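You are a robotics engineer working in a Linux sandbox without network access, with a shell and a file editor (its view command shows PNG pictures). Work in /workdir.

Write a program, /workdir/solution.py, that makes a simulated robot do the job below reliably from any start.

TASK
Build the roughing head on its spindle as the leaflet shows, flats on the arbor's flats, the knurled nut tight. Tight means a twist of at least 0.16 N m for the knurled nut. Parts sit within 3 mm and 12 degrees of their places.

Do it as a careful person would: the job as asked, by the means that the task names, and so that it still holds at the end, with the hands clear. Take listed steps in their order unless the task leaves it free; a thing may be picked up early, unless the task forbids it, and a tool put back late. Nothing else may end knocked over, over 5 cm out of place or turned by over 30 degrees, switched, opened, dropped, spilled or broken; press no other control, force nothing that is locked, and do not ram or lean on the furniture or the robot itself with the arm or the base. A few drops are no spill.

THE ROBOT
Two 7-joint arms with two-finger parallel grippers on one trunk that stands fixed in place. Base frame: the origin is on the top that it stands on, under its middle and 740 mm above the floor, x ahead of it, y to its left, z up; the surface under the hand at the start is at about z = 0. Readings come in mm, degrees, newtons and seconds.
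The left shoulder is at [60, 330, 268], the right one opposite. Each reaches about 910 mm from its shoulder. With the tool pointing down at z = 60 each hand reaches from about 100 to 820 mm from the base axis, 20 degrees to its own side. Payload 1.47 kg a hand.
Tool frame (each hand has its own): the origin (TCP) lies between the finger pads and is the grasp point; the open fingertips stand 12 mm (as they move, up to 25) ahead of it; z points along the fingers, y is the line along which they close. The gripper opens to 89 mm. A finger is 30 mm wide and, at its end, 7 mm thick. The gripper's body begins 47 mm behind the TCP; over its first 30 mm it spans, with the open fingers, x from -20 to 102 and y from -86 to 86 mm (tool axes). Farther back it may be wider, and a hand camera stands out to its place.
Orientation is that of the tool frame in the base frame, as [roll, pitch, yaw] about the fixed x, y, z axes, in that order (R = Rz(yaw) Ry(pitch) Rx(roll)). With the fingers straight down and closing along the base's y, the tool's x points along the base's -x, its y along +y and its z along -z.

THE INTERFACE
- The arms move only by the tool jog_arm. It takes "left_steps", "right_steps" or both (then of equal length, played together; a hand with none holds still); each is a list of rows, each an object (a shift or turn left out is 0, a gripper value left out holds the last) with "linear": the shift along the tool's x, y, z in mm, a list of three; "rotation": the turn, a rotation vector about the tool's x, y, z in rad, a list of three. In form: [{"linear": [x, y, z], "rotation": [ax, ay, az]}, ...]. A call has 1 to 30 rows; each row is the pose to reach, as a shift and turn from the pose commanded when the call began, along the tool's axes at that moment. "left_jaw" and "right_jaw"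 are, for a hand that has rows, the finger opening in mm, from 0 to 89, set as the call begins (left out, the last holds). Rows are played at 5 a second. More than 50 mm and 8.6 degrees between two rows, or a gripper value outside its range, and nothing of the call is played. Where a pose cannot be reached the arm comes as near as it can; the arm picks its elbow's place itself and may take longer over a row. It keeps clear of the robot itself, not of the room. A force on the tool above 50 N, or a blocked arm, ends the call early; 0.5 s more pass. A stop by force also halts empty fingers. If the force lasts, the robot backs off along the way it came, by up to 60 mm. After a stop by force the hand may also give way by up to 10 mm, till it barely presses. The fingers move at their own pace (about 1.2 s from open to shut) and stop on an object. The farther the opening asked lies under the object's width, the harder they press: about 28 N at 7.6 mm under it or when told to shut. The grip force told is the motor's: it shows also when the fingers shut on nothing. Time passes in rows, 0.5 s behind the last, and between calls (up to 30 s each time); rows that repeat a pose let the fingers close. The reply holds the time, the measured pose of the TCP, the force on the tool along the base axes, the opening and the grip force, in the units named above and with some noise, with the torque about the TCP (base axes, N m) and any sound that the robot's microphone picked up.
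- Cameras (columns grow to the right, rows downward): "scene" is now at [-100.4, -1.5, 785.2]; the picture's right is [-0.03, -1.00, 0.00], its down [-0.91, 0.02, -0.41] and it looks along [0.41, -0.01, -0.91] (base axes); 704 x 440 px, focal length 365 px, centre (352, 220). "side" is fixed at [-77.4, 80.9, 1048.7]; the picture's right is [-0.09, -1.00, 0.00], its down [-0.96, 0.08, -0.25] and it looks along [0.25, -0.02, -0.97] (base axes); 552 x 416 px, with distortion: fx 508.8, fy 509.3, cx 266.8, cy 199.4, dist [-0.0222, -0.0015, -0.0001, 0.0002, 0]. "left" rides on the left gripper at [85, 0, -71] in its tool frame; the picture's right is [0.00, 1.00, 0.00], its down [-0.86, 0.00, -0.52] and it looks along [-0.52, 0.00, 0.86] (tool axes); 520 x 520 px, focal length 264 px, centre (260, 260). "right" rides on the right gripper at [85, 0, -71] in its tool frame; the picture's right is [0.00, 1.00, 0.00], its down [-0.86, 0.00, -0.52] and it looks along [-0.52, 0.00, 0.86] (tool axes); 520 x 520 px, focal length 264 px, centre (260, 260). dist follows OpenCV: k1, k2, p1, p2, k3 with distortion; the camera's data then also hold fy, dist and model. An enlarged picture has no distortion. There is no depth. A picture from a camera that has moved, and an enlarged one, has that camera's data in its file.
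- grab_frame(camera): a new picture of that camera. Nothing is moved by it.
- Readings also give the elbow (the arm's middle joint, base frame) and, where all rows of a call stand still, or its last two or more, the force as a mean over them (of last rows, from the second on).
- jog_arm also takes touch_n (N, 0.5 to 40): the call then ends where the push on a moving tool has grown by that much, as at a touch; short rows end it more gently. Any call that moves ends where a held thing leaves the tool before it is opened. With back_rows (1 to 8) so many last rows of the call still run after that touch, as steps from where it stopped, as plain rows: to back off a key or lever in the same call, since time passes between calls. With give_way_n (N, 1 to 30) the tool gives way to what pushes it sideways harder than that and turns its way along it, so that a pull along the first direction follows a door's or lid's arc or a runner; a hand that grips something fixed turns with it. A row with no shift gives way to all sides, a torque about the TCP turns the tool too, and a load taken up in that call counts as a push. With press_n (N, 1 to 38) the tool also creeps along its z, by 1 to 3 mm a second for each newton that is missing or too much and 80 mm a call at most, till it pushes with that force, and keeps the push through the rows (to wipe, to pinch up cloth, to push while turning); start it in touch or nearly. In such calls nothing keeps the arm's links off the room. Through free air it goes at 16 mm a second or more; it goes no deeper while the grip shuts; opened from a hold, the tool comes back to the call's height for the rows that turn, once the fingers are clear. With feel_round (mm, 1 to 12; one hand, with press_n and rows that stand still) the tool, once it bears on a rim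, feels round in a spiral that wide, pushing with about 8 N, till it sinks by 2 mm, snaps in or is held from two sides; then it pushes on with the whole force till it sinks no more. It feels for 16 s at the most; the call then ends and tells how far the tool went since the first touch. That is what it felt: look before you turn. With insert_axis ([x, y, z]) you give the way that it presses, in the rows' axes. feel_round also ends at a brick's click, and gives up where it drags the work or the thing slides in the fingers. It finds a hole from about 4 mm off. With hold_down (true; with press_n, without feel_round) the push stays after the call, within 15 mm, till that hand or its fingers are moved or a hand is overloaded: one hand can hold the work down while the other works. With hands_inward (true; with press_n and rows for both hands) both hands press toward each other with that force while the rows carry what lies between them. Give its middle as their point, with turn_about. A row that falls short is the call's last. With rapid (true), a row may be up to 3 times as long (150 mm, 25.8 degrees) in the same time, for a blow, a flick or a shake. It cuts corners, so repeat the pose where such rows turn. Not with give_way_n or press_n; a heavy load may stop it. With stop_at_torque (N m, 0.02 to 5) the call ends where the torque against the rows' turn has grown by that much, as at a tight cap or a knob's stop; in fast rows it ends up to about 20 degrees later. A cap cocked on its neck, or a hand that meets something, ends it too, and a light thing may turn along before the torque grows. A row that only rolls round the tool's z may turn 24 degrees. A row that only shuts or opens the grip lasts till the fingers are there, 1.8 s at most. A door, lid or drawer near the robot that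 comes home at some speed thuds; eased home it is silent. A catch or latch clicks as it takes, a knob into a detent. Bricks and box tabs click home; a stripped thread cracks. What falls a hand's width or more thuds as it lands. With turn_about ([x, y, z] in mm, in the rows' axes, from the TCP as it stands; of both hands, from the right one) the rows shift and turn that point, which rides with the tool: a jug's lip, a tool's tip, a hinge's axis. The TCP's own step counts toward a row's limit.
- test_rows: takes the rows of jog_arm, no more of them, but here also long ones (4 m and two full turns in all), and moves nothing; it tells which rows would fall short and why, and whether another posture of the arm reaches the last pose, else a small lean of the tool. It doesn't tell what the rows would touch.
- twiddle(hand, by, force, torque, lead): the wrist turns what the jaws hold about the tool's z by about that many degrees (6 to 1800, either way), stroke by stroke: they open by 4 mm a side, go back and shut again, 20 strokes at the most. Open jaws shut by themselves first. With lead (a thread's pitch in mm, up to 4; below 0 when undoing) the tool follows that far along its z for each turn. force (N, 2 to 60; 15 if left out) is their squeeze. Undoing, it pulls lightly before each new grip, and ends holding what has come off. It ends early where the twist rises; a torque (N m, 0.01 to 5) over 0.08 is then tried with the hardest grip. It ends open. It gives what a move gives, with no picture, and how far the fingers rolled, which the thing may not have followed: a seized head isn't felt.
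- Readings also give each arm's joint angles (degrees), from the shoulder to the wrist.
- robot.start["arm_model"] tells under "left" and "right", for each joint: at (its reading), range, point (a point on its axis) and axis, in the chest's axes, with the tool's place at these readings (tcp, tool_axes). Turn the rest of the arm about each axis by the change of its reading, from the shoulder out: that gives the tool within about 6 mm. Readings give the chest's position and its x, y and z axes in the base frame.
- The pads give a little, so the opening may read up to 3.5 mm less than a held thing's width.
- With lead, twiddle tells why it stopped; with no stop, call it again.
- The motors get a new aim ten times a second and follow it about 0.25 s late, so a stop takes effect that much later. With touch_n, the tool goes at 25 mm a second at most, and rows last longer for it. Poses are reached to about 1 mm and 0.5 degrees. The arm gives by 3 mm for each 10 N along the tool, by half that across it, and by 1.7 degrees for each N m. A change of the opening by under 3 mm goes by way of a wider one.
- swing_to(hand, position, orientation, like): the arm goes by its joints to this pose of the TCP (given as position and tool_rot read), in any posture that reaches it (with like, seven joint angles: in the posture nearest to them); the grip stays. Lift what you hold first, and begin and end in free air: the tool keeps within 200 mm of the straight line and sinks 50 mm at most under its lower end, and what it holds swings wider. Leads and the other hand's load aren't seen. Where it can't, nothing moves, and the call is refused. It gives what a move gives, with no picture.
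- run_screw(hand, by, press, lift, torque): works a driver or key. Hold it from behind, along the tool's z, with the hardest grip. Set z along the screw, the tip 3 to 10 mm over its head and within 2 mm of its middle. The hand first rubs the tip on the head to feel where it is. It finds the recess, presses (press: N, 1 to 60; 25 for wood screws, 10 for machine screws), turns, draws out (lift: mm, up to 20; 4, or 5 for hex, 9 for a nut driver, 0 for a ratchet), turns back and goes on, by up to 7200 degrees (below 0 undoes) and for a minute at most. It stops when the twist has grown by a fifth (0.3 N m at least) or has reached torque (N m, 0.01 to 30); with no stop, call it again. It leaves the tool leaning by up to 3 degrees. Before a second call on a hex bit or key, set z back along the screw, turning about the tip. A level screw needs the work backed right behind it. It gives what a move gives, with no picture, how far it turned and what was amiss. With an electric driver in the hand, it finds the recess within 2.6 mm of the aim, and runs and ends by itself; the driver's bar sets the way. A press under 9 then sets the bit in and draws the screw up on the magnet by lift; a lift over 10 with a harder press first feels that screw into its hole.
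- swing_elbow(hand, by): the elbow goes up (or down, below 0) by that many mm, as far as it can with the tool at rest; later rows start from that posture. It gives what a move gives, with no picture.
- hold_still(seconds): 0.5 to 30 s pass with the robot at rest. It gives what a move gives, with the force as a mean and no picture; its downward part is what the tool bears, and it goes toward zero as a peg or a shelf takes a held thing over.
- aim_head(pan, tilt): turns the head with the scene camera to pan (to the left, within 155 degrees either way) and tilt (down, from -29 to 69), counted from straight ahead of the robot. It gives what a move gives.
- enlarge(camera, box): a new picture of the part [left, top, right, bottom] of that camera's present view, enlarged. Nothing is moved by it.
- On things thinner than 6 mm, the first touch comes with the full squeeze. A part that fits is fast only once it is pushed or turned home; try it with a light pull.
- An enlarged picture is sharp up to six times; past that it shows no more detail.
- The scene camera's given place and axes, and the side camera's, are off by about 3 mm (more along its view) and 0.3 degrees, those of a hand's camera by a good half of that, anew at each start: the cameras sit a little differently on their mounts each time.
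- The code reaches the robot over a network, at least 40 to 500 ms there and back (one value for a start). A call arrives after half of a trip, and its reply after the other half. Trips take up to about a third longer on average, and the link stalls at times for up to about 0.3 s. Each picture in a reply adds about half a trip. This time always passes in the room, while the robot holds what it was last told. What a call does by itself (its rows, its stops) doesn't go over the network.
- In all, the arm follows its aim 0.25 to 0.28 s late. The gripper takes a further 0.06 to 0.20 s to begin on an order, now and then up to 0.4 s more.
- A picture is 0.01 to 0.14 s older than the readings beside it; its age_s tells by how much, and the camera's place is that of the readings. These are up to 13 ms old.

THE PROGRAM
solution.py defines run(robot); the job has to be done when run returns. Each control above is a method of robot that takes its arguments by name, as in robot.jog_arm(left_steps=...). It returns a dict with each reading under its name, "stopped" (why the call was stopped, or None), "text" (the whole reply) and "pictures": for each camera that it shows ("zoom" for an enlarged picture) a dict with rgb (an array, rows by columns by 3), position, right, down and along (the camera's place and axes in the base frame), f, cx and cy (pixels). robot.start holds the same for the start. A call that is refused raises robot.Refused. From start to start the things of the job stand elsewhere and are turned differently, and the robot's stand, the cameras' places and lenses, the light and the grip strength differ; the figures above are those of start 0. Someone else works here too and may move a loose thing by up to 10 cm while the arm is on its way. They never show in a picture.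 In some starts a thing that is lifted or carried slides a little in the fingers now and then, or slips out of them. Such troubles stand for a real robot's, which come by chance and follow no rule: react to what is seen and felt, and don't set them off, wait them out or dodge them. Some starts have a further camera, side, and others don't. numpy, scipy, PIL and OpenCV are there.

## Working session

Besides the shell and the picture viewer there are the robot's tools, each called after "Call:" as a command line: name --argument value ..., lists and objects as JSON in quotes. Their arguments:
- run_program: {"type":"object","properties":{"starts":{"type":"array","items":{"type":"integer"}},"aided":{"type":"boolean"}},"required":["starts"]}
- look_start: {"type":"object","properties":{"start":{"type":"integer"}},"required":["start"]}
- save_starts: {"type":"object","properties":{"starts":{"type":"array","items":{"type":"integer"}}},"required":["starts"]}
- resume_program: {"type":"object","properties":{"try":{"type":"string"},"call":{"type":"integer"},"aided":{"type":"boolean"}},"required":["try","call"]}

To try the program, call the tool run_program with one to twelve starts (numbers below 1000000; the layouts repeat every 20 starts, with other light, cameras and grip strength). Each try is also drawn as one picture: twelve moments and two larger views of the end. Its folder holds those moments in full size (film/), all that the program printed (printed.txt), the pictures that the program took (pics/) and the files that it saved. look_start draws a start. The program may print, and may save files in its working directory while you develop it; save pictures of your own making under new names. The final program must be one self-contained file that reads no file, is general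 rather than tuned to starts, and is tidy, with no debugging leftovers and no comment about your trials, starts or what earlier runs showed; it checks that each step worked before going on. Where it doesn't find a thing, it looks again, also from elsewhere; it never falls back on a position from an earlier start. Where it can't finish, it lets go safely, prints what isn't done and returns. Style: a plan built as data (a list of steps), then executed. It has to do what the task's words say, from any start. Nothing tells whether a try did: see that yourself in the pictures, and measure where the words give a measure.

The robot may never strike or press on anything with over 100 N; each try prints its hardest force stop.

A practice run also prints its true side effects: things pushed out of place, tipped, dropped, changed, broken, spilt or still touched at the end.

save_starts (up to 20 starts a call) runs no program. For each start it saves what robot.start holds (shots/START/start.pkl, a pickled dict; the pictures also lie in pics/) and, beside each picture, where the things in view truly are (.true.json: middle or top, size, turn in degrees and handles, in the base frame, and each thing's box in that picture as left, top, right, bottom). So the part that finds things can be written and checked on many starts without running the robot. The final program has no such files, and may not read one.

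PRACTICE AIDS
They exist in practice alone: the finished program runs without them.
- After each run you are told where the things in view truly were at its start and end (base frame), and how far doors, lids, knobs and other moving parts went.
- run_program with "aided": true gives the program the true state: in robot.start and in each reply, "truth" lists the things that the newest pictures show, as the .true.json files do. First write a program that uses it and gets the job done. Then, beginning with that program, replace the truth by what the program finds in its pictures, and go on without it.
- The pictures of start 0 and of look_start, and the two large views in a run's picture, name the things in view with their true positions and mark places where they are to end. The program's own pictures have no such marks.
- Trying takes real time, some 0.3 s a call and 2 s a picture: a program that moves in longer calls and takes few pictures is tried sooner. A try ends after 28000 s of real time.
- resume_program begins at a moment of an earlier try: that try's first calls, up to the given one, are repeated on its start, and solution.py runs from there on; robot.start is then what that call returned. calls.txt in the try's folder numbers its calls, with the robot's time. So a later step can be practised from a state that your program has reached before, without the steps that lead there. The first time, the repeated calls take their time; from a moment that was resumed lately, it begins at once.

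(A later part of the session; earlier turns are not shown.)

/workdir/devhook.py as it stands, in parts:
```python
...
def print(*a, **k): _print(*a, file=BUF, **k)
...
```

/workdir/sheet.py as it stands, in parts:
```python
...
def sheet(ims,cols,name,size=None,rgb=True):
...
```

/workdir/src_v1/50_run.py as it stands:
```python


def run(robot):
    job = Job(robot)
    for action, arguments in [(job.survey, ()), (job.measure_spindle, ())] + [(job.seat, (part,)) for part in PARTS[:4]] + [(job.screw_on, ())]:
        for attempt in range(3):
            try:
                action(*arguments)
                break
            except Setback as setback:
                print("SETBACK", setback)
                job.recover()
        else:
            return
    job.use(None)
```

```bash
cd /workdir && cat src/50_run.py; cat devhook.py; cat exp_toss.py
```

```text
# ------------------------------------------------------------------ the plan

PLAN = [
    ("find the spindle and the parts", Job.survey),
    ("measure the spindle", Job.measure_spindle),
    ("seat the back flange", Job.put_on, BACK_FLANGE),
    ("seat the steel wire wheel", Job.put_on, STEEL_WHEEL),
    ("seat the brass wire wheel", Job.put_on, BRASS_WHEEL),
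    ("seat the front flange", Job.put_on, FRONT_FLANGE),
    ("start the knurled nut", Job.put_on, NUT),
    ("tighten the knurled nut", Job.tighten, NUT),
    ("take the hands clear", Job.withdraw),
]
ATTEMPTS = 8
REMEDIES = [Job.recover, Job.recover, Job.recover, Job.let_go]


def run(robot):
    job = Job(robot)
    for number, (_, *work) in enumerate(PLAN):
        for _ in range(ATTEMPTS):
            if job.attempt(*work):
                break
            any(job.attempt(remedy) for remedy in REMEDIES)
        else:
            job.attempt(Job.withdraw)
            print("Not done: " + "; ".join(step[0] for step in PLAN[number:]))
            return
    print("The roughing head is built and its nut is tight.")


# ================= DEV
import pickle, time, traceback
np.set_printoptions(suppress=True, precision=2, linewidth=200)
LOG = []
import io
BUF = io.StringIO(); _print = print
def print(*a, **k): _print(*a, file=BUF, **k)
_vi = View.__init__
def _view_init(self, picture, mount=np.zeros(6)):
    _vi(self, picture, mount); self.pic, self.mnt = {k: v for k, v in picture.items() if k != 'rgb'}, mount
    self.pic['jpg'] = cv2.imencode('.png', self.rgb)[1]
View.__init__ = _view_init
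def _pk(a):
    if isinstance(a, View): return ('view', a.pic, a.mnt)
    if isinstance(a, Frame): return ('frame', a.origin, a.axes)
    if isinstance(a, Part): return ('part', a.name)
    if isinstance(a, (list, tuple)): return [_pk(b) for b in a]
    return None if callable(a) else a
def _fr(f): return None if f is None else '%s yaw %.1f tilt %s' % (f.origin, f.yaw, np.degrees(f.axes[:2, 2]))
_fp, _fs, _sp = fit_part, fit_spindle, sight_parts
def fit_part(view, part, *a, **k):
    r = _fp(view, part, *a, **k); LOG.append(('fit_part', _pk([view, part, *a]), k, _pk(r))); G, o, met, sup = fit_part.last
    print('   FIT#%d' % (len(LOG) - 1), part.name, _fr(r), 'met %.2f %.2f sup %.2f' % (met[:48].mean(), met[48:].mean(), sup), '' if part.keyed else 'collar %.2f' % getattr(fit_part, 'collar', -1), '' if r else _fr(G)); return r
def fit_spindle(*a):
    r = _fs(*a); LOG.append(('fit_spindle', _pk(a), {}, _pk(r))); x, m, _ = fit_spindle.last
    print('   SPINDLE#%d' % (len(LOG) - 1), _fr(a[1]), x, np.array([k.mean() for k in m])); return r
def sight_parts(views, parts, *a, **k):
    r = _sp(views, parts, *a, **k); LOG.append(('sight', _pk([views, parts]), dict(k, state=pickle.dumps(_pk([JOB[0].spindle, JOB[0].leaflet, JOB[0].built, list(JOB[0].places), list(JOB[0].places.values())]))), dict(SEEN)))
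    print('   SIGHT#%d' % (len(LOG) - 1), *['%s %.2f %s%s' % (p.name[:5], s, q[:2].round(), ' WRONG %s' % [SEEN[p.name]['centre'], SEEN[p.name]['tilt']] if p.name in SEEN and apart(SEEN[p.name]['centre'], q) > 20 and s > 0.1 else '') for p, (s, q) in r.items()]); return r
_ft = fit_tumbled_part
TRUTH = {}
def fit_tumbled_part(views, part, place):
    r = _ft(views, part, place); t = TRUTH.get(part.name); LOG.append(('tumbled', _pk([views, part, place]), {'truth': t}, _pk(r)))
    m, g = fit_tumbled_part.last[0]
    print('TUMBLED#%d' % (len(LOG) - 1), part.name[:5], 'm%.2f' % m, g.outer([0, 0, -part.height / 2]).round(), 'tilt %.0f' % g.tilt, t and (t['centre'], t['tilt']), '' if r else 'NONE'); return r
class Spy:
    def __init__(self, robot): self._r, self.start, self.Refused = robot, robot.start, robot.Refused
    def __getattr__(self, name):
        def f(**k):
            r = getattr(self._r, name)(**k); t = r.get('truth') or []
            if name in ('enlarge', 'grab_frame'):
                SEEN.clear(); SEEN.update({x['name']: x for x in (t['things'] if isinstance(t, dict) else t)}); TRUTH.update(SEEN)
            return r
        return f
SEEN = {}
_call = Arm.call
N = [0]
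def _dev_call(self, control, **a):
    t0 = self.tool; r = _call(self, control, **a); rows = a.get(self.name + '_steps'); err = ''
    if rows:
        e = self.tool.origin - t0.outer(rows[-1]['linear']); err = 'e%s' % e.round(1)
        if np.abs(e).max() > 6 and not r and 'press_n' not in a or self.tool.axes[2, 2] > -0.6: err += ' JOINTS %s' % self.reading('joint angles')
    extra = [l for l in self.reply['text'].split('\n') if l and not l.startswith(('time', 'left_', 'right_', 'chest', 'head p', 'stopped')) and 'joints allow' not in l]
    t = ' '.join(str(x) for x in ['%5.1f %s %s n%d' % (self.reply['time'], self.name[0], control[:5].replace('jog_a', ''), len(rows or ())), *['%s=%g' % (k.replace(self.name + '_', '')[:5], round(v, 2)) for k, v in a.items() if not isinstance(v, (list, str))],
          self.tool.origin.round(1), 'tw%.0f' % self.twist(self.tool), err, 'F%s' % np.round(self.reading('ft_force')).astype(int), 'T%.2f' % self.reading('torque')[2], 'o%.1f' % self.reading('opening'), (r or ''), *extra])
    for x, y in (("the force on the tool changed by as much as was asked; the commanded pose now lies on the row's line, as far along as the tool got", 'TOUCH'), ('; the commanded pose is now the measured one', ''), ('stopped in row', 'STOP'), (' (%s hand)' % self.name, ''), ('the %s tool went since the first touch' % self.name, 'went'), ('it sank and bears again, or is held from two sides', 'SANK')): t = t.replace(x, y)
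    print(' ', ' '.join(t.split()).replace('[ ', '['))
    return r
_ha = height_on_arbor
def height_on_arbor(*a):
    r = _ha(*a); LOG.append(('height', _pk(a), {}, r)); print('   HEIGHT#%d' % (len(LOG) - 1), a[1].name, r, np.array(height_on_arbor.last)); return r
Arm.call = _dev_call
_re = Arm.reaches
WHY = []
def _dev_reaches(self, *p):
    tr = self.robot.test_rows; got = []
    class R:
        Refused = self.robot.Refused
        def test_rows(_, **a):
            try: r = tr(**a)
            except R.Refused as e: got.append('REFUSED %s' % e); raise
            got.append(r['text']); return r
    robot, self.robot = self.robot, R()
    try: r = _re(self, *p)
    finally: self.robot = robot
    if not r:
        print('x%s%.0f/%.0f' % (self.name[0], self.twist(p[-1]), np.degrees(np.arccos(min(1, -p[-1].axes[2, 2])))), end=' ')
        WHY.append('%.1f %s from %s tw%.0f J%s to %s tw%.0f: %s' % (self.reply['time'], self.name, self.tool.origin.round(), self.twist(self.tool), self.reading('joint angles'), p[-1].origin.round(), self.twist(p[-1]), got))
    return r
Arm.reaches = _dev_reaches
def _trace(name):
    f = getattr(Job, name)
    def g(self, *a, **k):
        name in ('choose_grasp', 'measure_held') or print('>', name, *[getattr(x, 'name', '') for x in a]); before = self.held; r = f(self, *a, **k)
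        if name == 'choose_grasp' and r: print('   grasp', self.arm.name, 'yaw %.0f lean %d' % r, a[1].origin, 'tilt %.0f' % a[1].tilt)
        if name == 'measure_held': print('   held', r.origin, 'was', before[1].origin, 'dyaw %.1f' % wrap((before[1].inverse() @ r).yaw, 180), 'tilt', np.degrees(r.axes[:2, 2]))
        return r
    setattr(Job, name, g)
_oi = Job.__init__
def _job_init(self, robot): _oi(self, robot); JOB.append(self)
JOB = []; Job.__init__ = _job_init
for _n in 'survey measure_spindle search choose_grasp grip measure_held set_down put_on lift_off recover tighten'.split():
    if hasattr(Job, _n): _trace(_n)
_run = run
def run(robot):
    try: _run(Spy(robot))
    except Exception: print(traceback.format_exc())
    finally:
        pickle.dump(LOG, open('log.pkl', 'wb')); open('trace.txt', 'w').write(BUF.getvalue()); open('why.txt', 'w').write('\n'.join(WHY))
        keep = [l[:110] for l in BUF.getvalue().split('\n') if 'forced' not in l and l.startswith(('DROP', 'TUMBLED', 'Setback', 'Not done', 'The rough', 'Traceback', 'Error')) or 'Error' in l]
        _print('\n'.join(keep), 'cpu %.0f' % time.process_time())

def _toss(self, part, k):
    rng = np.random.default_rng(int(abs(self.robot.start['left_position'][1]) * 10) + k + SEED)
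    self.fetch(part); arm = self.arm; print('DROP ok at %.0f s' % arm.reply['time'])
    for _ in range(200):
        p = self.spindle.origin + rng.uniform(*RANGE) * heading(rng.uniform(0, 360))
        pose = hand_pose(at_height(p, rng.uniform(*HEIGHT)), arm.azimuth(p) + rng.uniform(-90, 90), rng.uniform(-40, 40))
        if p[0] > 150 and arm.spans(pose) and min(apart(p, a.base) for a in self.arms) > 230 and self.leaflet.inner(p)[0] < -90 \
                and clearance(self.obstacles(), [pose, drawn_back(pose, 185)], 70) > 15 and arm.reaches(drawn_back(pose, 185), pose): break
    else: return
    self.travel(drawn_back(pose, 185)); arm.move(pose); arm.set_jaw(2 * part.radius + 10); arm.set_jaw(2 * part.radius - 12)
    TRUTH.pop(part.name, 0); self.recover(); self.head_view()
    t = TRUTH.get(part.name); print('DROP', part.name[:5], p[:2].round(), '->', t and (t['centre'], t['tilt']))
def _plan(parts):
    PLAN[2:] = [('toss', _toss, part, k) for k, part in enumerate(parts)] + [('fetch', Job.fetch, parts[-1])]
ATTEMPTS = 4
def _full(discs, nuts):
    steps = []
    for k, part in enumerate(PARTS):
        steps += [('toss', _toss, part, 10 * k + n) for n in range(nuts if part == NUT else discs)] + [PLAN[2 + k]]
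    PLAN[2:7] = steps
```

```bash
cd /workdir && ls runs | tail -12; grep -n "JOINTS\|Setback\|^>\|grasp" runs/025_start40/trace.txt | cut -c1-230 | head -120
```

```text
021_start100
022_start102
023_start102
024_start42
024_start46
024_start49
025_start40
025_start43
025_start46
025_start49
025_start51
025_start54
16:   grasp left yaw -15 lean 32 [138. 220.  11.] tilt 0
22:> grip back flange  
27:> set_down
29:Setback: the part slipped out of the fingers
34:   grasp right yaw 75 lean 0 [203.1 204.7  11. ] tilt 0
41:> grip back flange  
46:Setback: the fingers didn't get hold of the back flange
49:xr30/0 xr40/0    grasp right yaw 75 lean 0 [203.1 204.7  11. ] tilt 0
53:   grasp right yaw 68 lean 0 [281.1 216.7  11. ] tilt 0
59:> grip back flange  
69:> recover
75:   grasp right yaw 50 lean 0 [291.3 -57.   11. ] tilt 0
81:> grip back flange  
96:   grasp right yaw 37 lean 0 [301.3  47.   13. ] tilt 0
102:> grip steel wire wheel  
107:Setback: the part slipped out of the fingers
111:   grasp right yaw 67 lean 0 [306.5  42.8  13. ] tilt 0
117:> grip steel wire wheel  
127:> recover
133:   grasp right yaw 60 lean 0 [229.9 -36.7  13. ] tilt 0
139:> grip steel wire wheel  
155:   grasp right yaw 71 lean 0 [277.1 292.7  13. ] tilt 0
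161:> grip brass wire wheel  
168:Setback: the part slipped out of the fingers
172:   grasp right yaw 41 lean 0 [275.4 291.5  13. ] tilt 0
178:> grip brass wire wheel  
187:> recover
193:   grasp right yaw 16 lean 0 [267.2 137.   13. ] tilt 0
199:> grip brass wire wheel  
205:Setback: the part slipped out of the fingers
209:   grasp right yaw -15 lean 0 [273.9 130.   13. ] tilt 0
215:> grip brass wire wheel  
221:Setback: the part slipped out of the fingers
225:   grasp right yaw 15 lean 0 [277.8 138.3  13. ] tilt 0
231:> grip brass wire wheel  
249:xl-40/0    grasp left yaw -51 lean 0 [  53.3 -157.    11. ] tilt 0
256:> grip front flange  
262:> set_down
269:   grasp right yaw 51 lean 0 [250.77 -91.37  11.  ] tilt 0
275:> grip front flange  
282:Setback: the part slipped out of the fingers
286:   grasp right yaw 53 lean 0 [289.1 -22.8  11. ] tilt 0
292:> grip front flange  
302:> recover
307:   grasp right yaw 27 lean 0 [ 205.1 -108.8   11. ] tilt 0
313:> grip front flange  
330:   grasp right yaw 63 lean 0 [ 163.1 -126.8   16. ] tilt 0
335:> grip knurled nut  
336:  578.0 r n7 touch=7 [164.6 -123.2 63.6] tw-0 e[0.6 1.6 35.5] JOINTS [-49.7, 103.8, 100.7, 167.7, -82.4, 105.7, 54.7] F[0 0 0] T-0.01 o50.0 right hand out of reach, approached as far as the arm can: row 3 (row 3: the arm would
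337:  579.1 r n9 touch=7 [164.7 -123.3 63.6] tw0 e[0.7 1.5 35.5] JOINTS [-49.7, 103.8, 100.7, 167.7, -82.4, 105.7, 54.7] F[0 0 0] T0.02 o50.0 right hand out of reach, approached as far as the arm can: row 1 (row 1: the arm would m
338:Setback: the fingers didn't get down round the knurled nut
341:   grasp right yaw 33 lean 0 [ 167.1 -122.8   16. ] tilt 0
346:> grip knurled nut  
347:  591.3 r n7 touch=7 [164.1 -124.9 76.7] tw-31 e[0.3 -0.3 48.6] JOINTS [-52.7, 92.0, 105.8, 168.0, -74.9, 94.8, 83.1] F[0 1 0] T0.00 o50.1 right hand out of reach, approached as far as the arm can: row 1 (row 1: the arm would 
348:  592.6 r n13 touch=7 [164.3 -123.7 72.9] tw-31 e[0.5 0.9 44.8] JOINTS [-52.0, 93.8, 104.3, 167.9, -76.7, 96.3, 83.6] F[0 0 0] T0.03 o50.1 right hand out of reach, approached as far as the arm can: row 2 (row 2: the arm would 
349:Setback: the fingers didn't get down round the knurled nut
352:xr30/0 xr40/0 xr50/0    grasp right yaw 3 lean 0 [ 165.1 -124.8   16. ] tilt 0
357:> grip knurled nut  
358:  608.1 r n7 touch=7 [165.8 -123.5 64. ] tw-60 e[2.3 0.8 35.9] JOINTS [-50.8, 99.0, 101.3, 167.7, -80.7, 101.1, 114.0] F[-1 0 0] T0.02 o49.9 right hand out of reach, approached as far as the arm can: row 3 (row 3: the arm woul
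359:  609.2 r n9 touch=7 [165.8 -123.5 64.1] tw-60 e[2.3 0.8 36. ] JOINTS [-50.8, 99.0, 101.3, 167.7, -80.7, 101.1, 114.0] F[-1 0 0] T0.00 o49.9 right hand out of reach, approached as far as the arm can: row 1 (row 1: the arm woul
360:Setback: the fingers didn't get down round the knurled nut
363:xr30/0 xr40/0 xr50/0 xr60/0 xr70/0 xr80/0    grasp right yaw -27 lean 0 [ 167.1 -122.8   16. ] tilt 0
368:> grip knurled nut  
369:  625.1 r n7 touch=7 [165.8 -123.1 69.2] tw-90 e[1.8 0.7 41.1] JOINTS [-52.8, 90.5, 103.8, 168.0, -76.6, 93.1, 142.8] F[0 1 0] T-0.02 o50.1 right hand out of reach, approached as far as the arm can: row 2 (row 2: the arm would
370:  627.2 r n11 touch=7 [165.6 -123.3 61.5] tw-90 e[1.6 0.5 33.4] JOINTS [-47.8, 117.7, 99.1, 167.8, -87.6, 118.7, 145.6] F[-1 -1 0] T0.03 o50.1 right hand out of reach, approached as far as the arm can: row 3 (row 3: the arm wo
371:Setback: the fingers didn't get down round the knurled nut
```

```bash
cd /workdir && ls runs/025_start40 | head -20; head -c 1200 runs/025_start40/calls.txt; echo; sed -n 1,60p runs/025_start40/trace.txt | cut -c1-200; sed -n 318,340p runs/025_start40/trace.txt | cut -c1-520; cut -c1-420 runs/025_start40/why.txt | head -8
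```

```text
calls.txt
film
film.png
log.pkl
pics
printed.txt
solution.py
trace.txt
why.txt
1 10.7 s jog_arm
2 12.0 s jog_arm
3 13.5 s jog_arm
4 15.8 s jog_arm
5 20.2 s swing_to
6 24.0 s swing_to
7 24.4 s grab_frame
8 35.5 s test_rows
9 41.3 s jog_arm
10 41.7 s enlarge
11 42.4 s test_rows
12 45.7 s jog_arm
13 46.1 s enlarge
14 46.8 s test_rows
15 50.0 s jog_arm
16 50.4 s enlarge
17 51.0 s test_rows
18 54.3 s jog_arm
19 54.8 s enlarge
20 59.2 s test_rows
21 59.8 s test_rows
22 60.2 s test_rows
23 60.6 s test_rows
24 66.4 s jog_arm
25 69.9 s jog_arm
26 70.3 s test_rows
27 74.3 s jog_arm
28 74.7 s enlarge
29 76.7 s jog_arm
30 77.1 s enlarge
31 81.3 s jog_arm
32 82.4 s jog_arm
33 84.5 s jog_arm
34 86.4 s jog_arm
35 89.2 s test_rows
36 90.3 s jog_arm
37 92.7 s jog_arm
38 93.1 s enlarge
39 100.0 s jog_arm
40 100.4 s test_rows
41 106.9 s jog_arm
42 108.3 s jog_arm
43 108.8 s enlarge
44 111.6 s jog_arm
45 112.0 s enlarge
46 115.6 s jog_arm
47 116.7 s jog_arm
48 117.9 s jog_arm
49 120.0 s jog_arm
50 122.0 s jog_arm
51 123.8 s jog_arm
52 126.4 s test_rows
53 126.8 s test_rows
54 127.3 s test_rows
55 128.9 s jog_arm
56 129.3 s enlarge
57 132.8 s test_rows
58 134.3 s jog_arm
59 134.7 s enlarge
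60 136.7 s jog_arm
61 137.1 s enlarge
62 141.0 s jog_arm
63 142.2 s jog_arm
64 144.3 s jog_
  10.7 l n2 [366.8 340.7 398.6] tw178 e[1.3 0.6 -1.4] F[0 1 0] T0.05 o88.8
  12.0 l n2 [363.4 338.2 470.3] tw178 e[-2.1 -1.9 0.3] F[1 0 0] T0.03 o88.8
  13.5 r n2 [461.9 8.5 400.8] tw140 e[-0.9 -1.4 0.8] F[-1 0 0] T-0.01 o88.7
  15.8 r n6 [304.8 -122.3 470.6] tw140 e[0.1 1.3 0.6] F[-1 1 0] T0.01 o88.7
  20.2 l swing n0 [278. 640.9 480. ] tw0 F[0 -1 0] T-0.02 o88.8
  24.0 r swing n0 [277.7 -641.9 480.3] tw0 F[0 0 0] T0.00 o88.7
   SIGHT#0 back  1.97 [138. 220.] steel 3.26 [296.  44.] brass 3.04 [276. 290.] front 2.11 [  48. -166.]
   SIGHT#1 knurl 1.38 [ 166. -128.]
  41.3 r n20 jaw=89 [188. 90.4 196.5] tw-110 e[0. -1.6 -1.5] F[1 0 1] T-0.01 o88.7
  45.7 r n12 jaw=89 [187.5 92.9 196.9] tw-35 e[-0.5 0.9 -1.1] F[0 0 -1] T0.00 o88.7
  50.0 r n11 jaw=89 [188.9 92.3 197.5] tw35 e[0.9 0.3 -0.5] F[0 1 0] T-0.01 o88.7
  54.3 r n12 jaw=89 [187.7 92.4 198. ] tw110 e[-0.3 0.4 0. ] F[0 -1 0] T-0.03 o88.7
   SPINDLE#2 [188.  92.   0.] yaw 90.0 tilt [0. 0.] [190.12  99.7   89.95  -0.11   1.81   4.97   0.24   0.14   0.01] [0.94 0.87 0.9  0.94]
xr-110/0 xr-120/0 xr-130/0 xr-140/0   66.4 r n24 [272.2 -377.7 376.5] tw41 e[-3. -1.3 0.8] F[0 1 0] T0.03 o88.7
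  69.9 r n13 [279.4 -639.8 480.3] tw-0 e[1.2 1.5 0.3] F[1 0 0] T-0.01 o88.7
   grasp left yaw -15 lean 32 [138. 220.  11.] tilt 0
  74.3 l n15 jaw=64 [236.7 194.6 184.8] tw23 e[-0.6 0.7 -0.2] F[0 1 0] T0.04 o64.1
   SIGHT#3 back  1.69 [142. 222.] steel 0.01 [240. 160.] brass 0.18 [274. 278.] front 0.00 [262. 282.]
   SIGHT#4 knurl 0.25 [242. 156.] WRONG [[166.0, -123.0, 8.0], 0]
  76.7 l n3 [177.9 214. 77.8] tw30 e[0.6 1.3 -1.3] F[0 0 0] T-0.01 o64.1
   FIT#5 back flange [139.26 224.4    9.24] yaw 70.9 tilt [-0.69 -0.05] met 0.83 1.00 sup 1.54  
> grip back flange  
  81.3 l n8 touch=7 [145.2 220.8 29.7] tw37 e[-2.2 -1.4 0.6] F[0 0 1] T0.00 o64.1
  82.4 l n1 [147.6 221.9 28.7] tw36 e[0.2 -0.3 -0.4] F[0 0 0] T0.01 o64.1
  84.5 l n3 jaw=32 [147.8 221.9 28.8] tw36 e[0.2 0. 0.1] F[0 -1 0] T0.02 o43.8
  86.4 l n5 [243.1 198.9 185.3] tw21 e[1.3 1.7 0.3] F[1 1 0] T-0.01 o31.7
> set_down
  90.3 l n10 [243.2 198.2 185.2] tw21 e[-51.7 350.9 0.2] F[0 0 0] T0.00 o31.7 STOP 1: the held thing left the tool
Setback: the part slipped out of the fingers
  92.7 l n3 jaw=89 [243.1 198.7 184.9] tw21 e[-0.1 0.5 -0.3] F[0 0 0] T-0.03 o88.9
   SIGHT#6 back  1.06 [203. 205.] steel 0.01 [229. 217.] brass 1.99 [275. 291.] front 0.01 [271. 299.]
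   SIGHT#7 knurl 0.27 [239.  73.] WRONG [[166.0, -123.0, 8.0], 0]
  100.0 l n15 [278.1 642. 478.9] tw-0 e[-0.1 0.7 -1.1] F[0 0 0] T0.00 o88.9
   grasp right yaw 75 lean 0 [203.1 204.7  11. ] tilt 0
  106.9 r n24 jaw=64 [208.4 128.3 209.7] tw-0 e[-1.6 -0.4 -1.9] F[0 0 0] T0.00 o63.9
  108.3 r n2 jaw=64 [203.1 203.5 184.2] tw0 e[-0. -1.2 -0.8] F[0 1 0] T-0.01 o63.9
   SIGHT#8 back  2.12 [203. 205.] steel 0.14 [301.  55.] brass 1.94 [275. 291.] front 0.00 [277. 287.]
   SIGHT#9 knurl 0.24 [ 81. 115.] WRONG [[166.0, -123.0, 8.0], 0]
  111.6 r n3 [202.4 208. 75.5] tw-0 e[-0.7 3.3 0.7] F[1 -1 0] T0.04 o63.9
   FIT#10 back flange [202.73 205.05  11.08] yaw 40.7 tilt [0.26 0.01] met 1.00 1.00 sup 1.59  
> grip back flange  
  115.6 r n7 touch=7 [202. 202.4 25.4] tw-0 e[-0.7 -2.6 0.6] F[-1 0 0] T0.01 o63.9
  116.7 r n1 [203.2 206.1 25.9] tw-0 e[0.5 1.1 1.1] F[0 0 -1] T0.02 o63.9
  117.9 r n1 [202.6 205.1 24.7] tw-0 e[-0.1 0.1 -0.1] F[0 -1 0] T0.02 o63.9
  120.0 r n3 jaw=32 [202.7 205.2 24.8] tw-0 e[0.1 0.1 0.1] F[1 0 0] T-0.01 o32.1
Setback: the fingers didn't get hold of the back flange
  122.0 r n3 jaw=44.1 [202.7 205.2 24.7] tw-0 e[0. 0. -0.1] F[0 0 0] T0.03 o44.1
  123.8 r n4 [204.4 204.6 186.6] tw0 e[1.8 -0.3 1.6] F[0 1 0] T-0.02 o44.1
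xr30/0 xr40/0    grasp right yaw 75 lean 0 [203.1 204.7  11. ] tilt 0
  128.9 r n1 jaw=64 [203.4 205.1 184.5] tw0 e[0.3 0.4 -0.5] F[1 0 0] T-0.01 o64.0
   SIGHT#11 back  1.07 [281. 217.] steel 0.14 [299.  55.] brass 1.99 [275. 291.] front 0.00 [277. 287.]
   SIGHT#12 knurl 0.20 [ 79. 115.] WRONG [[166.0, -123.0, 8.0], 0]
   grasp right yaw 68 lean 0 [281.1 216.7  11. ] tilt 0
  134.3 r n2 jaw=64 [280. 217. 183.9] tw-0 e[-1.1 0.3 -1.1] F[0 0 0] T0.02 o64.0
   SIGHT#13 back  2.08 [283. 219.] steel 0.02 [137. 131.] brass 2.08 [277. 293.] front 0.01 [273. 299.]
   SIGHT#14 knurl 0.13 [403. 283.] WRONG [[166.0, -123.0, 8.0], 0]
  136.7 r n3 [283.5 219.5 74.4] tw0 e[0.4 0.8 -0.4] F[-1 0 0] T-0.01 o64.0
   FIT#15 back flange [280.46 216.25  11.21] yaw 33.1 tilt [ 0.74 -0.31] met 1.00 1.00 sup 1.58  
> grip back flange  
  141.0 r n7 touch=7 [279.1 216. 24.3] tw-0 e[-1.3 -0.1 -0.5] F[0 0 0] T0.00 o64.0
  551.8 r n15 [189.7 100.6 188.3] tw44 e[-0.2 0.9 3.1] F[0 1 0] T0.00 o36.0
   FIT#79 front flange [190.07 100.21 171.86] yaw 89.8 tilt [-0.45  0.53] met 1.00 0.94 sup 1.46  
   held [-0.67 -0.63 16.19] was [-0.15  0.18 14.4 ] dyaw -0.1 tilt [ 0.57 -0.09]
  553.8 r n1 [188.8 101.3 165.5] tw45 e[-1.7 0.8 0.5] F[-1 0 -1] T-0.03 o36.0
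  555.0 r n1 [191.6 99. 163.9] tw45 e[1.1 -1.5 -0.1] F[0 0 -1] T0.00 o36.0
  556.1 r n1 [190.1 99.9 163.1] tw45 e[-0.4 -0.6 -0.9] F[1 0 -2] T-0.01 o36.0
  557.2 r n1 [191.1 101.7 164.1] tw45 e[0.6 1.2 0.1] F[0 1 0] T0.01 o36.0
  560.8 r n13 touch=5 [190.5 99.6 137.3] tw44 e[0. -0.9 -0.9] F[-2 0 0] T-0.02 o36.0
  562.7 r n5 press=8 [190.1 100.5 133.9] tw44 e[-0.4 0.9 -3.4] F[-1 -3 7] T0.02 o36.0
  565.0 r n3 jaw=52 [190.1 100.4 133.9] tw44 e[0. -0.1 0. ] F[0 -1 0] T0.00 o52.2
  566.4 r n2 [191.3 99.9 182.6] tw44 e[0.8 -0.2 -2.4] F[-1 0 -1] T0.00 o52.2
   HEIGHT#80 front flange 107.0 [107.     0.71   0.26]
   grasp right yaw 63 lean 0 [ 163.1 -126.8   16. ] tilt 0
  572.1 r n9 jaw=50 [164.3 -128. 185.8] tw0 e[1.2 -1.2 0.8] F[-1 0 1] T-0.02 o50.0
   SIGHT#81 knurl 1.66 [ 167. -123.]
  574.9 r n3 [164. -123.8 78. ] tw-0 e[-3.1 -1. -0.1] F[-1 0 0] T0.01 o50.0
   FIT#82 knurled nut [ 164.22 -124.44   16.67] yaw 0.0 tilt [-0.28 -0.48] met 0.94 1.00 sup 1.37 collar 0.02 
> grip knurled nut  
  578.0 r n7 touch=7 [164.6 -123.2 63.6] tw-0 e[0.6 1.6 35.5] JOINTS [-49.7, 103.8, 100.7, 167.7, -82.4, 105.7, 54.7] F[0 0 0] T-0.01 o50.0 right hand out of reach, approached as far as the arm can: row 3 (row 3: the arm would meet the robot's body; short by 7.0 mm and 0.0 degrees)
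  579.1 r n9 touch=7 [164.7 -123.3 63.6] tw0 e[0.7 1.5 35.5] JOINTS [-49.7, 103.8, 100.7, 167.7, -82.4, 105.7, 54.7] F[0 0 0] T0.02 o50.0 right hand out of reach, approached as far as the arm can: row 1 (row 1: the arm would meet the robot's body; short by 4.0 mm and 0.0 degrees)
Setback: the fingers didn't get down round the knurled nut
  581.0 r n3 jaw=62 [164.7 -123.2 63.6] tw0 e[0. 0.1 0. ] F[0 0 0] T0.01 o62.2
  582.5 r n3 [163.1 -124.3 186.5] tw-0 e[-1.7 -1.3 1.5] F[1 0 0] T0.00 o62.2
54.3 right from [188.  92. 198.] tw110 J[8.6, -7.7, 62.8, 125.8, 7.9, 58.0, -116.4] to [138. 220.  25.] tw-110: ['right hand would fall short: row 13, 14, 15, 16, 17, 18, 19, 20, 21, 22, 23, 24, 25, 26, 27, 28, 29, 30 (row 13: the arm would meet the other arm; short by 6.0 mm and 9.0 degrees; no clear posture reaches the last pose from here; it does with the tool turned by [13.0, -7.0, 0.0] degrees about the base axe
54.3 right from [188.  92. 198.] tw110 J[8.6, -7.7, 62.8, 125.8, 7.9, 58.0, -116.4] to [138. 220.  25.] tw-120: ['right hand would fall short: row 19, 20, 21, 22, 23, 24, 25, 26, 27, 28, 29, 30 (row 19: the arm would meet the other arm; short by 9.0 mm and 14.0 degrees; no clear posture reaches the last pose from here; it does with the tool turned by [12.0, -9.0, 0.0] degrees about the base axes)']
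54.3 right from [188.  92. 198.] tw110 J[8.6, -7.7, 62.8, 125.8, 7.9, 58.0, -116.4] to [138. 220.  25.] tw-130: ['right hand would fall short: row 18, 19, 20, 21, 22, 23, 24, 25, 26, 27, 28, 29, 30 (row 18: the arm would meet the other arm; short by 3.0 mm and 5.0 degrees; no clear posture reaches the last pose from here; it does with the tool turned by [10.0, -11.0, 0.0] degrees about the base axes)']
54.3 right from [188.  92. 198.] tw110 J[8.6, -7.7, 62.8, 125.8, 7.9, 58.0, -116.4] to [138. 220.  25.] tw-140: ['right hand would fall short: row 18, 19, 20, 21, 22, 23, 24, 25, 26, 27, 28, 29, 30 (row 18: the arm would meet the other arm; short by 2.0 mm and 3.0 degrees; no clear posture reaches the last pose from here; it does with the tool turned by [8.0, -13.0, 0.0] degrees about the base axes)']
123.8 right from [204. 205. 187.] tw0 J[-49.8, -39.2, 108.8, 98.4, 39.1, 71.8, -25.5] to [203. 205.  25.] tw30: ['right hand would fall short: row 4, 5, 6, 7, 8, 9 (row 4: the arm would meet the other arm; short by 1.0 mm and 9.0 degrees; another posture of the arm reaches the last pose)']
123.8 right from [204. 205. 187.] tw0 J[-49.8, -39.2, 108.8, 98.4, 39.1, 71.8, -25.5] to [203. 205.  25.] tw40: ['right hand would fall short: row 4, 5, 6, 7, 8, 9, 10, 11 (row 4: the arm would meet the other arm; short by 1.0 mm and 7.0 degrees; another posture of the arm reaches the last pose)']
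100.0 left from [278. 642. 479.] tw-0 J[-63.5, -11.8, 7.0, 87.3, 1.2, 104.4, -1.3] to [  53. -157.   26.] tw-40: ["left hand would fall short: row 27, 28, 29, 30 (row 27: the arm would meet the robot's body; short by 13.0 mm and 112.0 degrees; another posture of the arm reaches the last pose)"]
595.9 right from [ 166. -123.  185.] tw-30 J[-43.2, 90.8, 129.4, 157.2, -53.3, 104.5, 86.1] to [ 165. -125.   28.] tw30: ["right hand would fall short: row 14 (row 14: the arm would meet the robot's body; short by 38.0 mm and 0.0 degrees; another posture of the arm reaches the last pose)"]
```

```bash
cd /workdir && python -c "
import pickle
s=pickle.load(open('shots/0/start.pkl','rb'))
for k,v in s['arm_model']['right'].items(): print(k,v)
"; grep -h "JOINTS" runs/020_*/trace.txt | cut -c1-140 | head -20; cat runs/020_*/why.txt | grep -o "^[0-9.]* [a-z]* from .* J\[[^]]*\]" | sort -u | head -40
```

```text
at [43.84, -15.63, 3.69, 104.19, 1.0, 91.4, -132.57]
range [[-175.0, 175.0], [-116.0, 118.0], [-175.0, 175.0], [-3.0, 181.0], [-175.0, 175.0], [-95.0, 178.0], [-175.0, 175.0]]
point [[60.0, -330.0, 0.0], [60.0, -330.0, 0.0], [3.1, -384.7, 282.2], [37.1, -347.3, 296.3], [266.5, -95.6, 382.2], [266.5, -95.6, 382.2], [317.9, -39.7, 285.2]]
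axis [[0.0, 0.0, 1.0], [-0.6927, 0.7212, 0.0], [-0.1943, -0.1866, 0.963], [-0.736, 0.6768, -0.0173], [0.6764, 0.7362, 0.0245], [-0.7364, 0.6766, 0.0001], [0.0, 0.0001, -1.0]]
slides [False, False, False, False, False, False, False]
tcp [317.9, -39.6, 135.4]
tool_axes [[-1.0, 0.0, 0.0], [0.0, 1.0, 0.0001], [0.0, 0.0001, -1.0]]grep: runs/020_*/trace.txt: No such file or directory
cat: 'runs/020_*/why.txt': No such file or directory
```

```bash
cd /workdir && python - <<'E'
import json,glob,numpy as np
for s in range(20):
    th={}
    for f in glob.glob(f'shots/{s}/pics/*.true.json')+glob.glob(f'shots/{s}/*.true.json'):
        t=json.load(open(f)); t=t['things'] if isinstance(t,dict) else t
        for x in t: th[x['name']]=x
    sp=[v for k,v in th.items() if 'spindle' in k or 'arbor' in k]
    if s==0: print({k:(v.get('centre'),v.get('size')) for k,v in th.items()})
    c=np.array(sp[0].get('centre') or sp[0].get('top'))
    P=np.array([v['centre'] for k,v in th.items() if any(w in k for w in('flange','wheel','nut'))])
    print(s,c[:2], 'maxd %.0f'%np.hypot(*(P-c)[:,:2].T).max(), 'y',P[:,1].min(),P[:,1].max(),'x',P[:,0].min(),P[:,0].max())
E
cut -c1-400 runs/025_start49/why.txt | tail -12; grep -n "TUMBLED\|Setback\|grasp\|DROP" runs/025_start49/trace.txt | tail -30 | cut -c1-200
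```

```text
{'back flange': ([139.0, 224.0, 6.0], [44.0, 44.0, 11.0]), 'steel wire wheel': ([299.0, 47.0, 7.0], [58.0, 58.0, 13.0]), 'brass wire wheel': ([275.0, 293.0, 7.0], [58.0, 58.0, 13.0]), 'front flange': ([51.0, -160.0, 6.0], [36.0, 36.0, 11.0]), 'knurled nut': ([166.0, -123.0, 8.0], [30.0, 30.0, 16.0]), 'leaflet': ([497.0, 119.0, 133.0], [420.0, 193.0, 265.0])}
562.4 left from [277. 639. 478.] tw0 J[-19.1, -14.2, -28.1, 87.6, -6.8, 105.1, 6.8] to [ 427. -162.   28.] tw-110: ["left hand would fall short: row 23, 24, 25, 26, 27, 28, 29, 30 (row 23: the arm would meet the robot's body; short by 6.0 mm and 57.0 degrees; another posture of the arm reaches the last pose)"]
562.4 left from [277. 639. 478.] tw0 J[-19.1, -14.2, -28.1, 87.6, -6.8, 105.1, 6.8] to [ 426. -163.   29.] tw-110: ["left hand would fall short: row 22, 23, 24, 25, 26, 27, 28, 29, 30 (row 22: the arm would meet the robot's body; short by 5.0 mm and 59.0 degrees; another posture of the arm reaches the last pose)"]
562.4 left from [277. 639. 478.] tw0 J[-19.1, -14.2, -28.1, 87.6, -6.8, 105.1, 6.8] to [ 428. -162.   28.] tw-140: ['left hand would fall short: row 20, 21, 22, 23, 24, 25, 26, 27, 28, 29, 30 (row 20: joint 7 at its end (1 is at the shoulder); short by 3.0 mm and 22.0 degrees; another posture of the arm reaches the last pose)']
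562.4 left from [277. 639. 478.] tw0 J[-19.1, -14.2, -28.1, 87.6, -6.8, 105.1, 6.8] to [ 423. -161.   30.] tw-140: ["left hand would fall short: row 20, 21, 22, 23, 24, 25, 26, 27, 28, 29, 30 (row 20: the arm would meet the robot's body; short by 3.0 mm and 51.0 degrees; another posture of the arm reaches the last pose)"]
588.1 right from [ 278. -640.  477.] tw0 J[23.6, -27.4, -52.2, 86.9, -22.5, 109.2, 21.8] to [ 422. -160.   30.] tw139: ["right hand would fall short: row 22, 23, 24, 25, 26, 27, 28, 29, 30 (row 22: the arm would meet the robot's body; short by 2.0 mm and 39.0 degrees; another posture of the arm reaches the last pose)"]
562.4 left from [277. 639. 478.] tw0 J[-19.1, -14.2, -28.1, 87.6, -6.8, 105.1, 6.8] to [ 425. -161.   30.] tw-140: ["left hand would fall short: row 20, 21, 22, 23, 24, 25, 26, 27, 28, 29, 30 (row 20: the arm would meet the robot's body; short by 6.0 mm and 47.0 degrees; another posture of the arm reaches the last pose)"]
562.4 left from [277. 639. 478.] tw0 J[-19.1, -14.2, -28.1, 87.6, -6.8, 105.1, 6.8] to [ 427. -162.   28.] tw-140: ["left hand would fall short: row 20, 21, 22, 23, 24, 25, 26, 27, 28, 29, 30 (row 20: the arm would meet the robot's body; short by 7.0 mm and 45.0 degrees; another posture of the arm reaches the last pose)"]
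562.4 left from [277. 639. 478.] tw0 J[-19.1, -14.2, -28.1, 87.6, -6.8, 105.1, 6.8] to [ 426. -161.   29.] tw-140: ["left hand would fall short: row 20, 21, 22, 23, 24, 25, 26, 27, 28, 29, 30 (row 20: the arm would meet the robot's body; short by 6.0 mm and 45.0 degrees; another posture of the arm reaches the last pose)"]
588.1 right from [ 278. -640.  477.] tw0 J[23.6, -27.4, -52.2, 86.9, -22.5, 109.2, 21.8] to [ 423. -161.   30.] tw140: ["right hand would fall short: row 22, 23, 24, 25, 26, 27, 28, 29, 30 (row 22: the arm would meet the robot's body; short by 3.0 mm and 32.0 degrees; another posture of the arm reaches the last pose)"]
562.4 left from [277. 639. 478.] tw0 J[-19.1, -14.2, -28.1, 87.6, -6.8, 105.1, 6.8] to [ 421. -165.   30.] tw-99: ["left hand would fall short: row 23, 24, 25, 26, 27, 28, 29, 30 (row 23: the arm would meet the robot's body; short by 8.0 mm and 80.0 degrees; another posture of the arm reaches the last pose)"]
588.1 right from [ 278. -640.  477.] tw0 J[23.6, -27.4, -52.2, 86.9, -22.5, 109.2, 21.8] to [ 425. -161.   30.] tw140: ["right hand would fall short: row 22, 23, 24, 25, 26, 27, 28, 29, 30 (row 22: the arm would meet the robot's body; short by 2.0 mm and 33.0 degrees; another posture of the arm reaches the last pose)"]
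562.4 left from [277. 639. 478.] tw0 J[-19.1, -14.2, -28.1, 87.6, -6.8, 105.1, 6.8] to [ 423. -165.   30.] tw-99: ["left hand would fall short: row 23, 24, 25, 26, 27, 28, 29, 30 (row 23: the arm would meet the robot's body; short by 8.0 mm and 78.0 degrees; another posture of the arm reaches the last pose)"]
190:   grasp right yaw 70 lean 0 [191.01  31.71  11.  ] tilt 0
201:DROP ok at 317 s
210:DROP front [167.  79.] -> ([151.0, 48.0, 6.0], 0)
211:   grasp right yaw 46 lean 0 [152.8  50.3  11. ] tilt 0
232:   grasp right yaw -27 lean 0 [ 288. -448.   16.] tilt 0
242:DROP ok at 373 s
251:DROP knurl [ 322. -194.] -> ([437.0, -165.0, 15.0], 90)
319:   grasp left yaw 95 lean 8 [ 42. 550.  16.] tilt 0
322:   grasp left yaw 111 lean 0 [-36. 576.  16.] tilt 0
325:Setback: no hand gets a clear view of the knurled nut
326:   grasp left yaw 117 lean 0 [-66. 574.  16.] tilt 0
335:TUMBLED#74 knurl m0.25 [-60. 571.  30.] tilt 113 ([437.0, -165.0, 15.0], 90) 
336:   grasp left yaw 96 lean 38 [-60.44 578.15  27.22] tilt 113
343:Setback: the fingers didn't get hold of the knurled nut
346:   grasp left yaw 119 lean 0 [-78. 574.  16.] tilt 0
355:TUMBLED#78 knurl m0.27 [-62. 568.  24.] tilt 112 ([437.0, -165.0, 15.0], 90) 
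356:   grasp left yaw 96 lean 38 [-62.2  575.56  20.56] tilt 112
363:Setback: the fingers didn't get hold of the knurled nut
366:   grasp left yaw 90 lean 0 [-80. 574.  16.] tilt 0
375:TUMBLED#82 knurl m0.02 [-78. 568.  23.] tilt 123 ([437.0, -165.0, 15.0], 90) NONE
379:   grasp left yaw 64 lean 8 [ 46. 550.  16.] tilt 0
382:   grasp left yaw 101 lean 0 [ 14. 574.  16.] tilt 0
385:   grasp left yaw 83 lean 0 [-46. 574.  16.] tilt 0
394:TUMBLED#89 knurl m0.13 [-33. 564.  14.] tilt 110 ([437.0, -165.0, 15.0], 90) NONE
406:   grasp right yaw 21 lean 14 [118.  38.  16.] tilt 0
409:   grasp right yaw 113 lean 0 [212. -34.  16.] tilt 0
418:TUMBLED#96 knurl m0.23 [229. -56.  16.] tilt 114 ([437.0, -165.0, 15.0], 90) 
431:   grasp right yaw -98 lean 0 [  14. -668.   16.] tilt 0
435:   grasp right yaw -115 lean 0 [ -40. -548.   16.] tilt 0
438:Setback: no hand gets a clear view of the knurled nutTraceback (most recent call last):
  File "<stdin>", line 9, in <module>
IndexError: list index out of range
```

```bash
cd /workdir && python - <<'E'
import json,glob,numpy as np
for s in range(20):
    th={}
    for f in glob.glob(f'shots/{s}/pics/*.true.json')+glob.glob(f'shots/{s}/*.true.json'):
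        t=json.load(open(f)); t=t['things'] if isinstance(t,dict) else t
        for x in t: th[x['name']]=x
    P=np.array([v['centre'] for k,v in th.items() if any(w in k for w in('flange','wheel','nut'))])
    print(s,'y',P[:,1].min(),P[:,1].max(),'x',P[:,0].min(),P[:,0].max(),'spread',np.hypot(*(P-P.mean(0))[:,:2].T).max().round(),'leaflet',th['leaflet']['centre'][:2],th['leaflet'].get('turn'))
E
cat sheet.py; ls shots/0 shots/0/pics | head -30
```

```text
0 y -160.0 293.0 x 51.0 299.0 spread 255.0 leaflet [497.0, 119.0] None
1 y -293.0 22.0 x 88.0 336.0 spread 185.0 leaflet [522.0, -48.0] None
2 y -492.0 -53.0 x 164.0 386.0 spread 241.0 leaflet [570.0, -42.0] None
3 y -320.0 -43.0 x 177.0 421.0 spread 205.0 leaflet [531.0, 5.0] None
4 y -375.0 131.0 x 53.0 363.0 spread 309.0 leaflet [550.0, -117.0] None
5 y -324.0 161.0 x 185.0 407.0 spread 254.0 leaflet [587.0, -104.0] None
6 y -15.0 310.0 x 172.0 376.0 spread 180.0 leaflet [556.0, 184.0] None
7 y -264.0 12.0 x 175.0 402.0 spread 191.0 leaflet [551.0, -32.0] None
8 y -239.0 118.0 x 132.0 377.0 spread 218.0 leaflet [590.0, -85.0] None
9 y -449.0 129.0 x 95.0 318.0 spread 355.0 leaflet [536.0, 38.0] None
10 y -94.0 312.0 x 95.0 528.0 spread 255.0 leaflet [575.0, -53.0] None
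11 y -367.0 124.0 x 105.0 370.0 spread 265.0 leaflet [556.0, -27.0] None
12 y -319.0 28.0 x 205.0 400.0 spread 191.0 leaflet [573.0, -86.0] None
13 y -285.0 48.0 x 159.0 432.0 spread 175.0 leaflet [609.0, 8.0] None
14 y -160.0 191.0 x 66.0 338.0 spread 228.0 leaflet [542.0, -16.0] None
15 y -341.0 -22.0 x 246.0 448.0 spread 172.0 leaflet [573.0, 49.0] None
16 y -423.0 -107.0 x 179.0 514.0 spread 217.0 leaflet [567.0, -3.0] None
17 y -307.0 88.0 x 129.0 377.0 spread 217.0 leaflet [556.0, -75.0] None
18 y -154.0 323.0 x 165.0 416.0 spread 279.0 leaflet [578.0, 211.0] None
19 y -396.0 104.0 x 199.0 480.0 spread 257.0 leaflet [638.0, -130.0] None
import cv2,numpy as np
def sheet(ims,cols,name,size=None,rgb=True):
    ims=[np.ascontiguousarray(i[...,::-1] if rgb and i.ndim==3 else i) for i in ims]
    ims=[cv2.cvtColor(i,cv2.COLOR_GRAY2BGR) if i.ndim==2 else i for i in ims]
    if size: ims=[cv2.resize(i,(size,int(size*i.shape[0]/i.shape[1])),interpolation=cv2.INTER_AREA) for i in ims]
    h=max(i.shape[0] for i in ims); w=max(i.shape[1] for i in ims)
    rows=-(-len(ims)//cols); o=np.zeros((rows*h,cols*w,3),np.uint8)
    for k,i in enumerate(ims): o[k//cols*h:k//cols*h+i.shape[0],k%cols*w:k%cols*w+i.shape[1]]=i
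    cv2.imwrite('/workdir/v/'+name+'.png',o)
shots/0:
pics
start.pkl

shots/0/pics:
000_left.json
000_left.png
000_left.true.json
000_right.json
000_right.png
000_right.true.json
000_scene.json
000_scene.png
000_scene.true.json
000_side.json
000_side.png
000_side.true.json
```

```bash
cd /workdir && python - <<'E'
import cv2
from sheet import sheet
ims=[cv2.imread(f'shots/{s}/pics/000_scene.png') for s in (0,2,6,9,16,18)]
sheet(ims,2,'tables',size=640,rgb=False)
E
```

```text
(no output)
```

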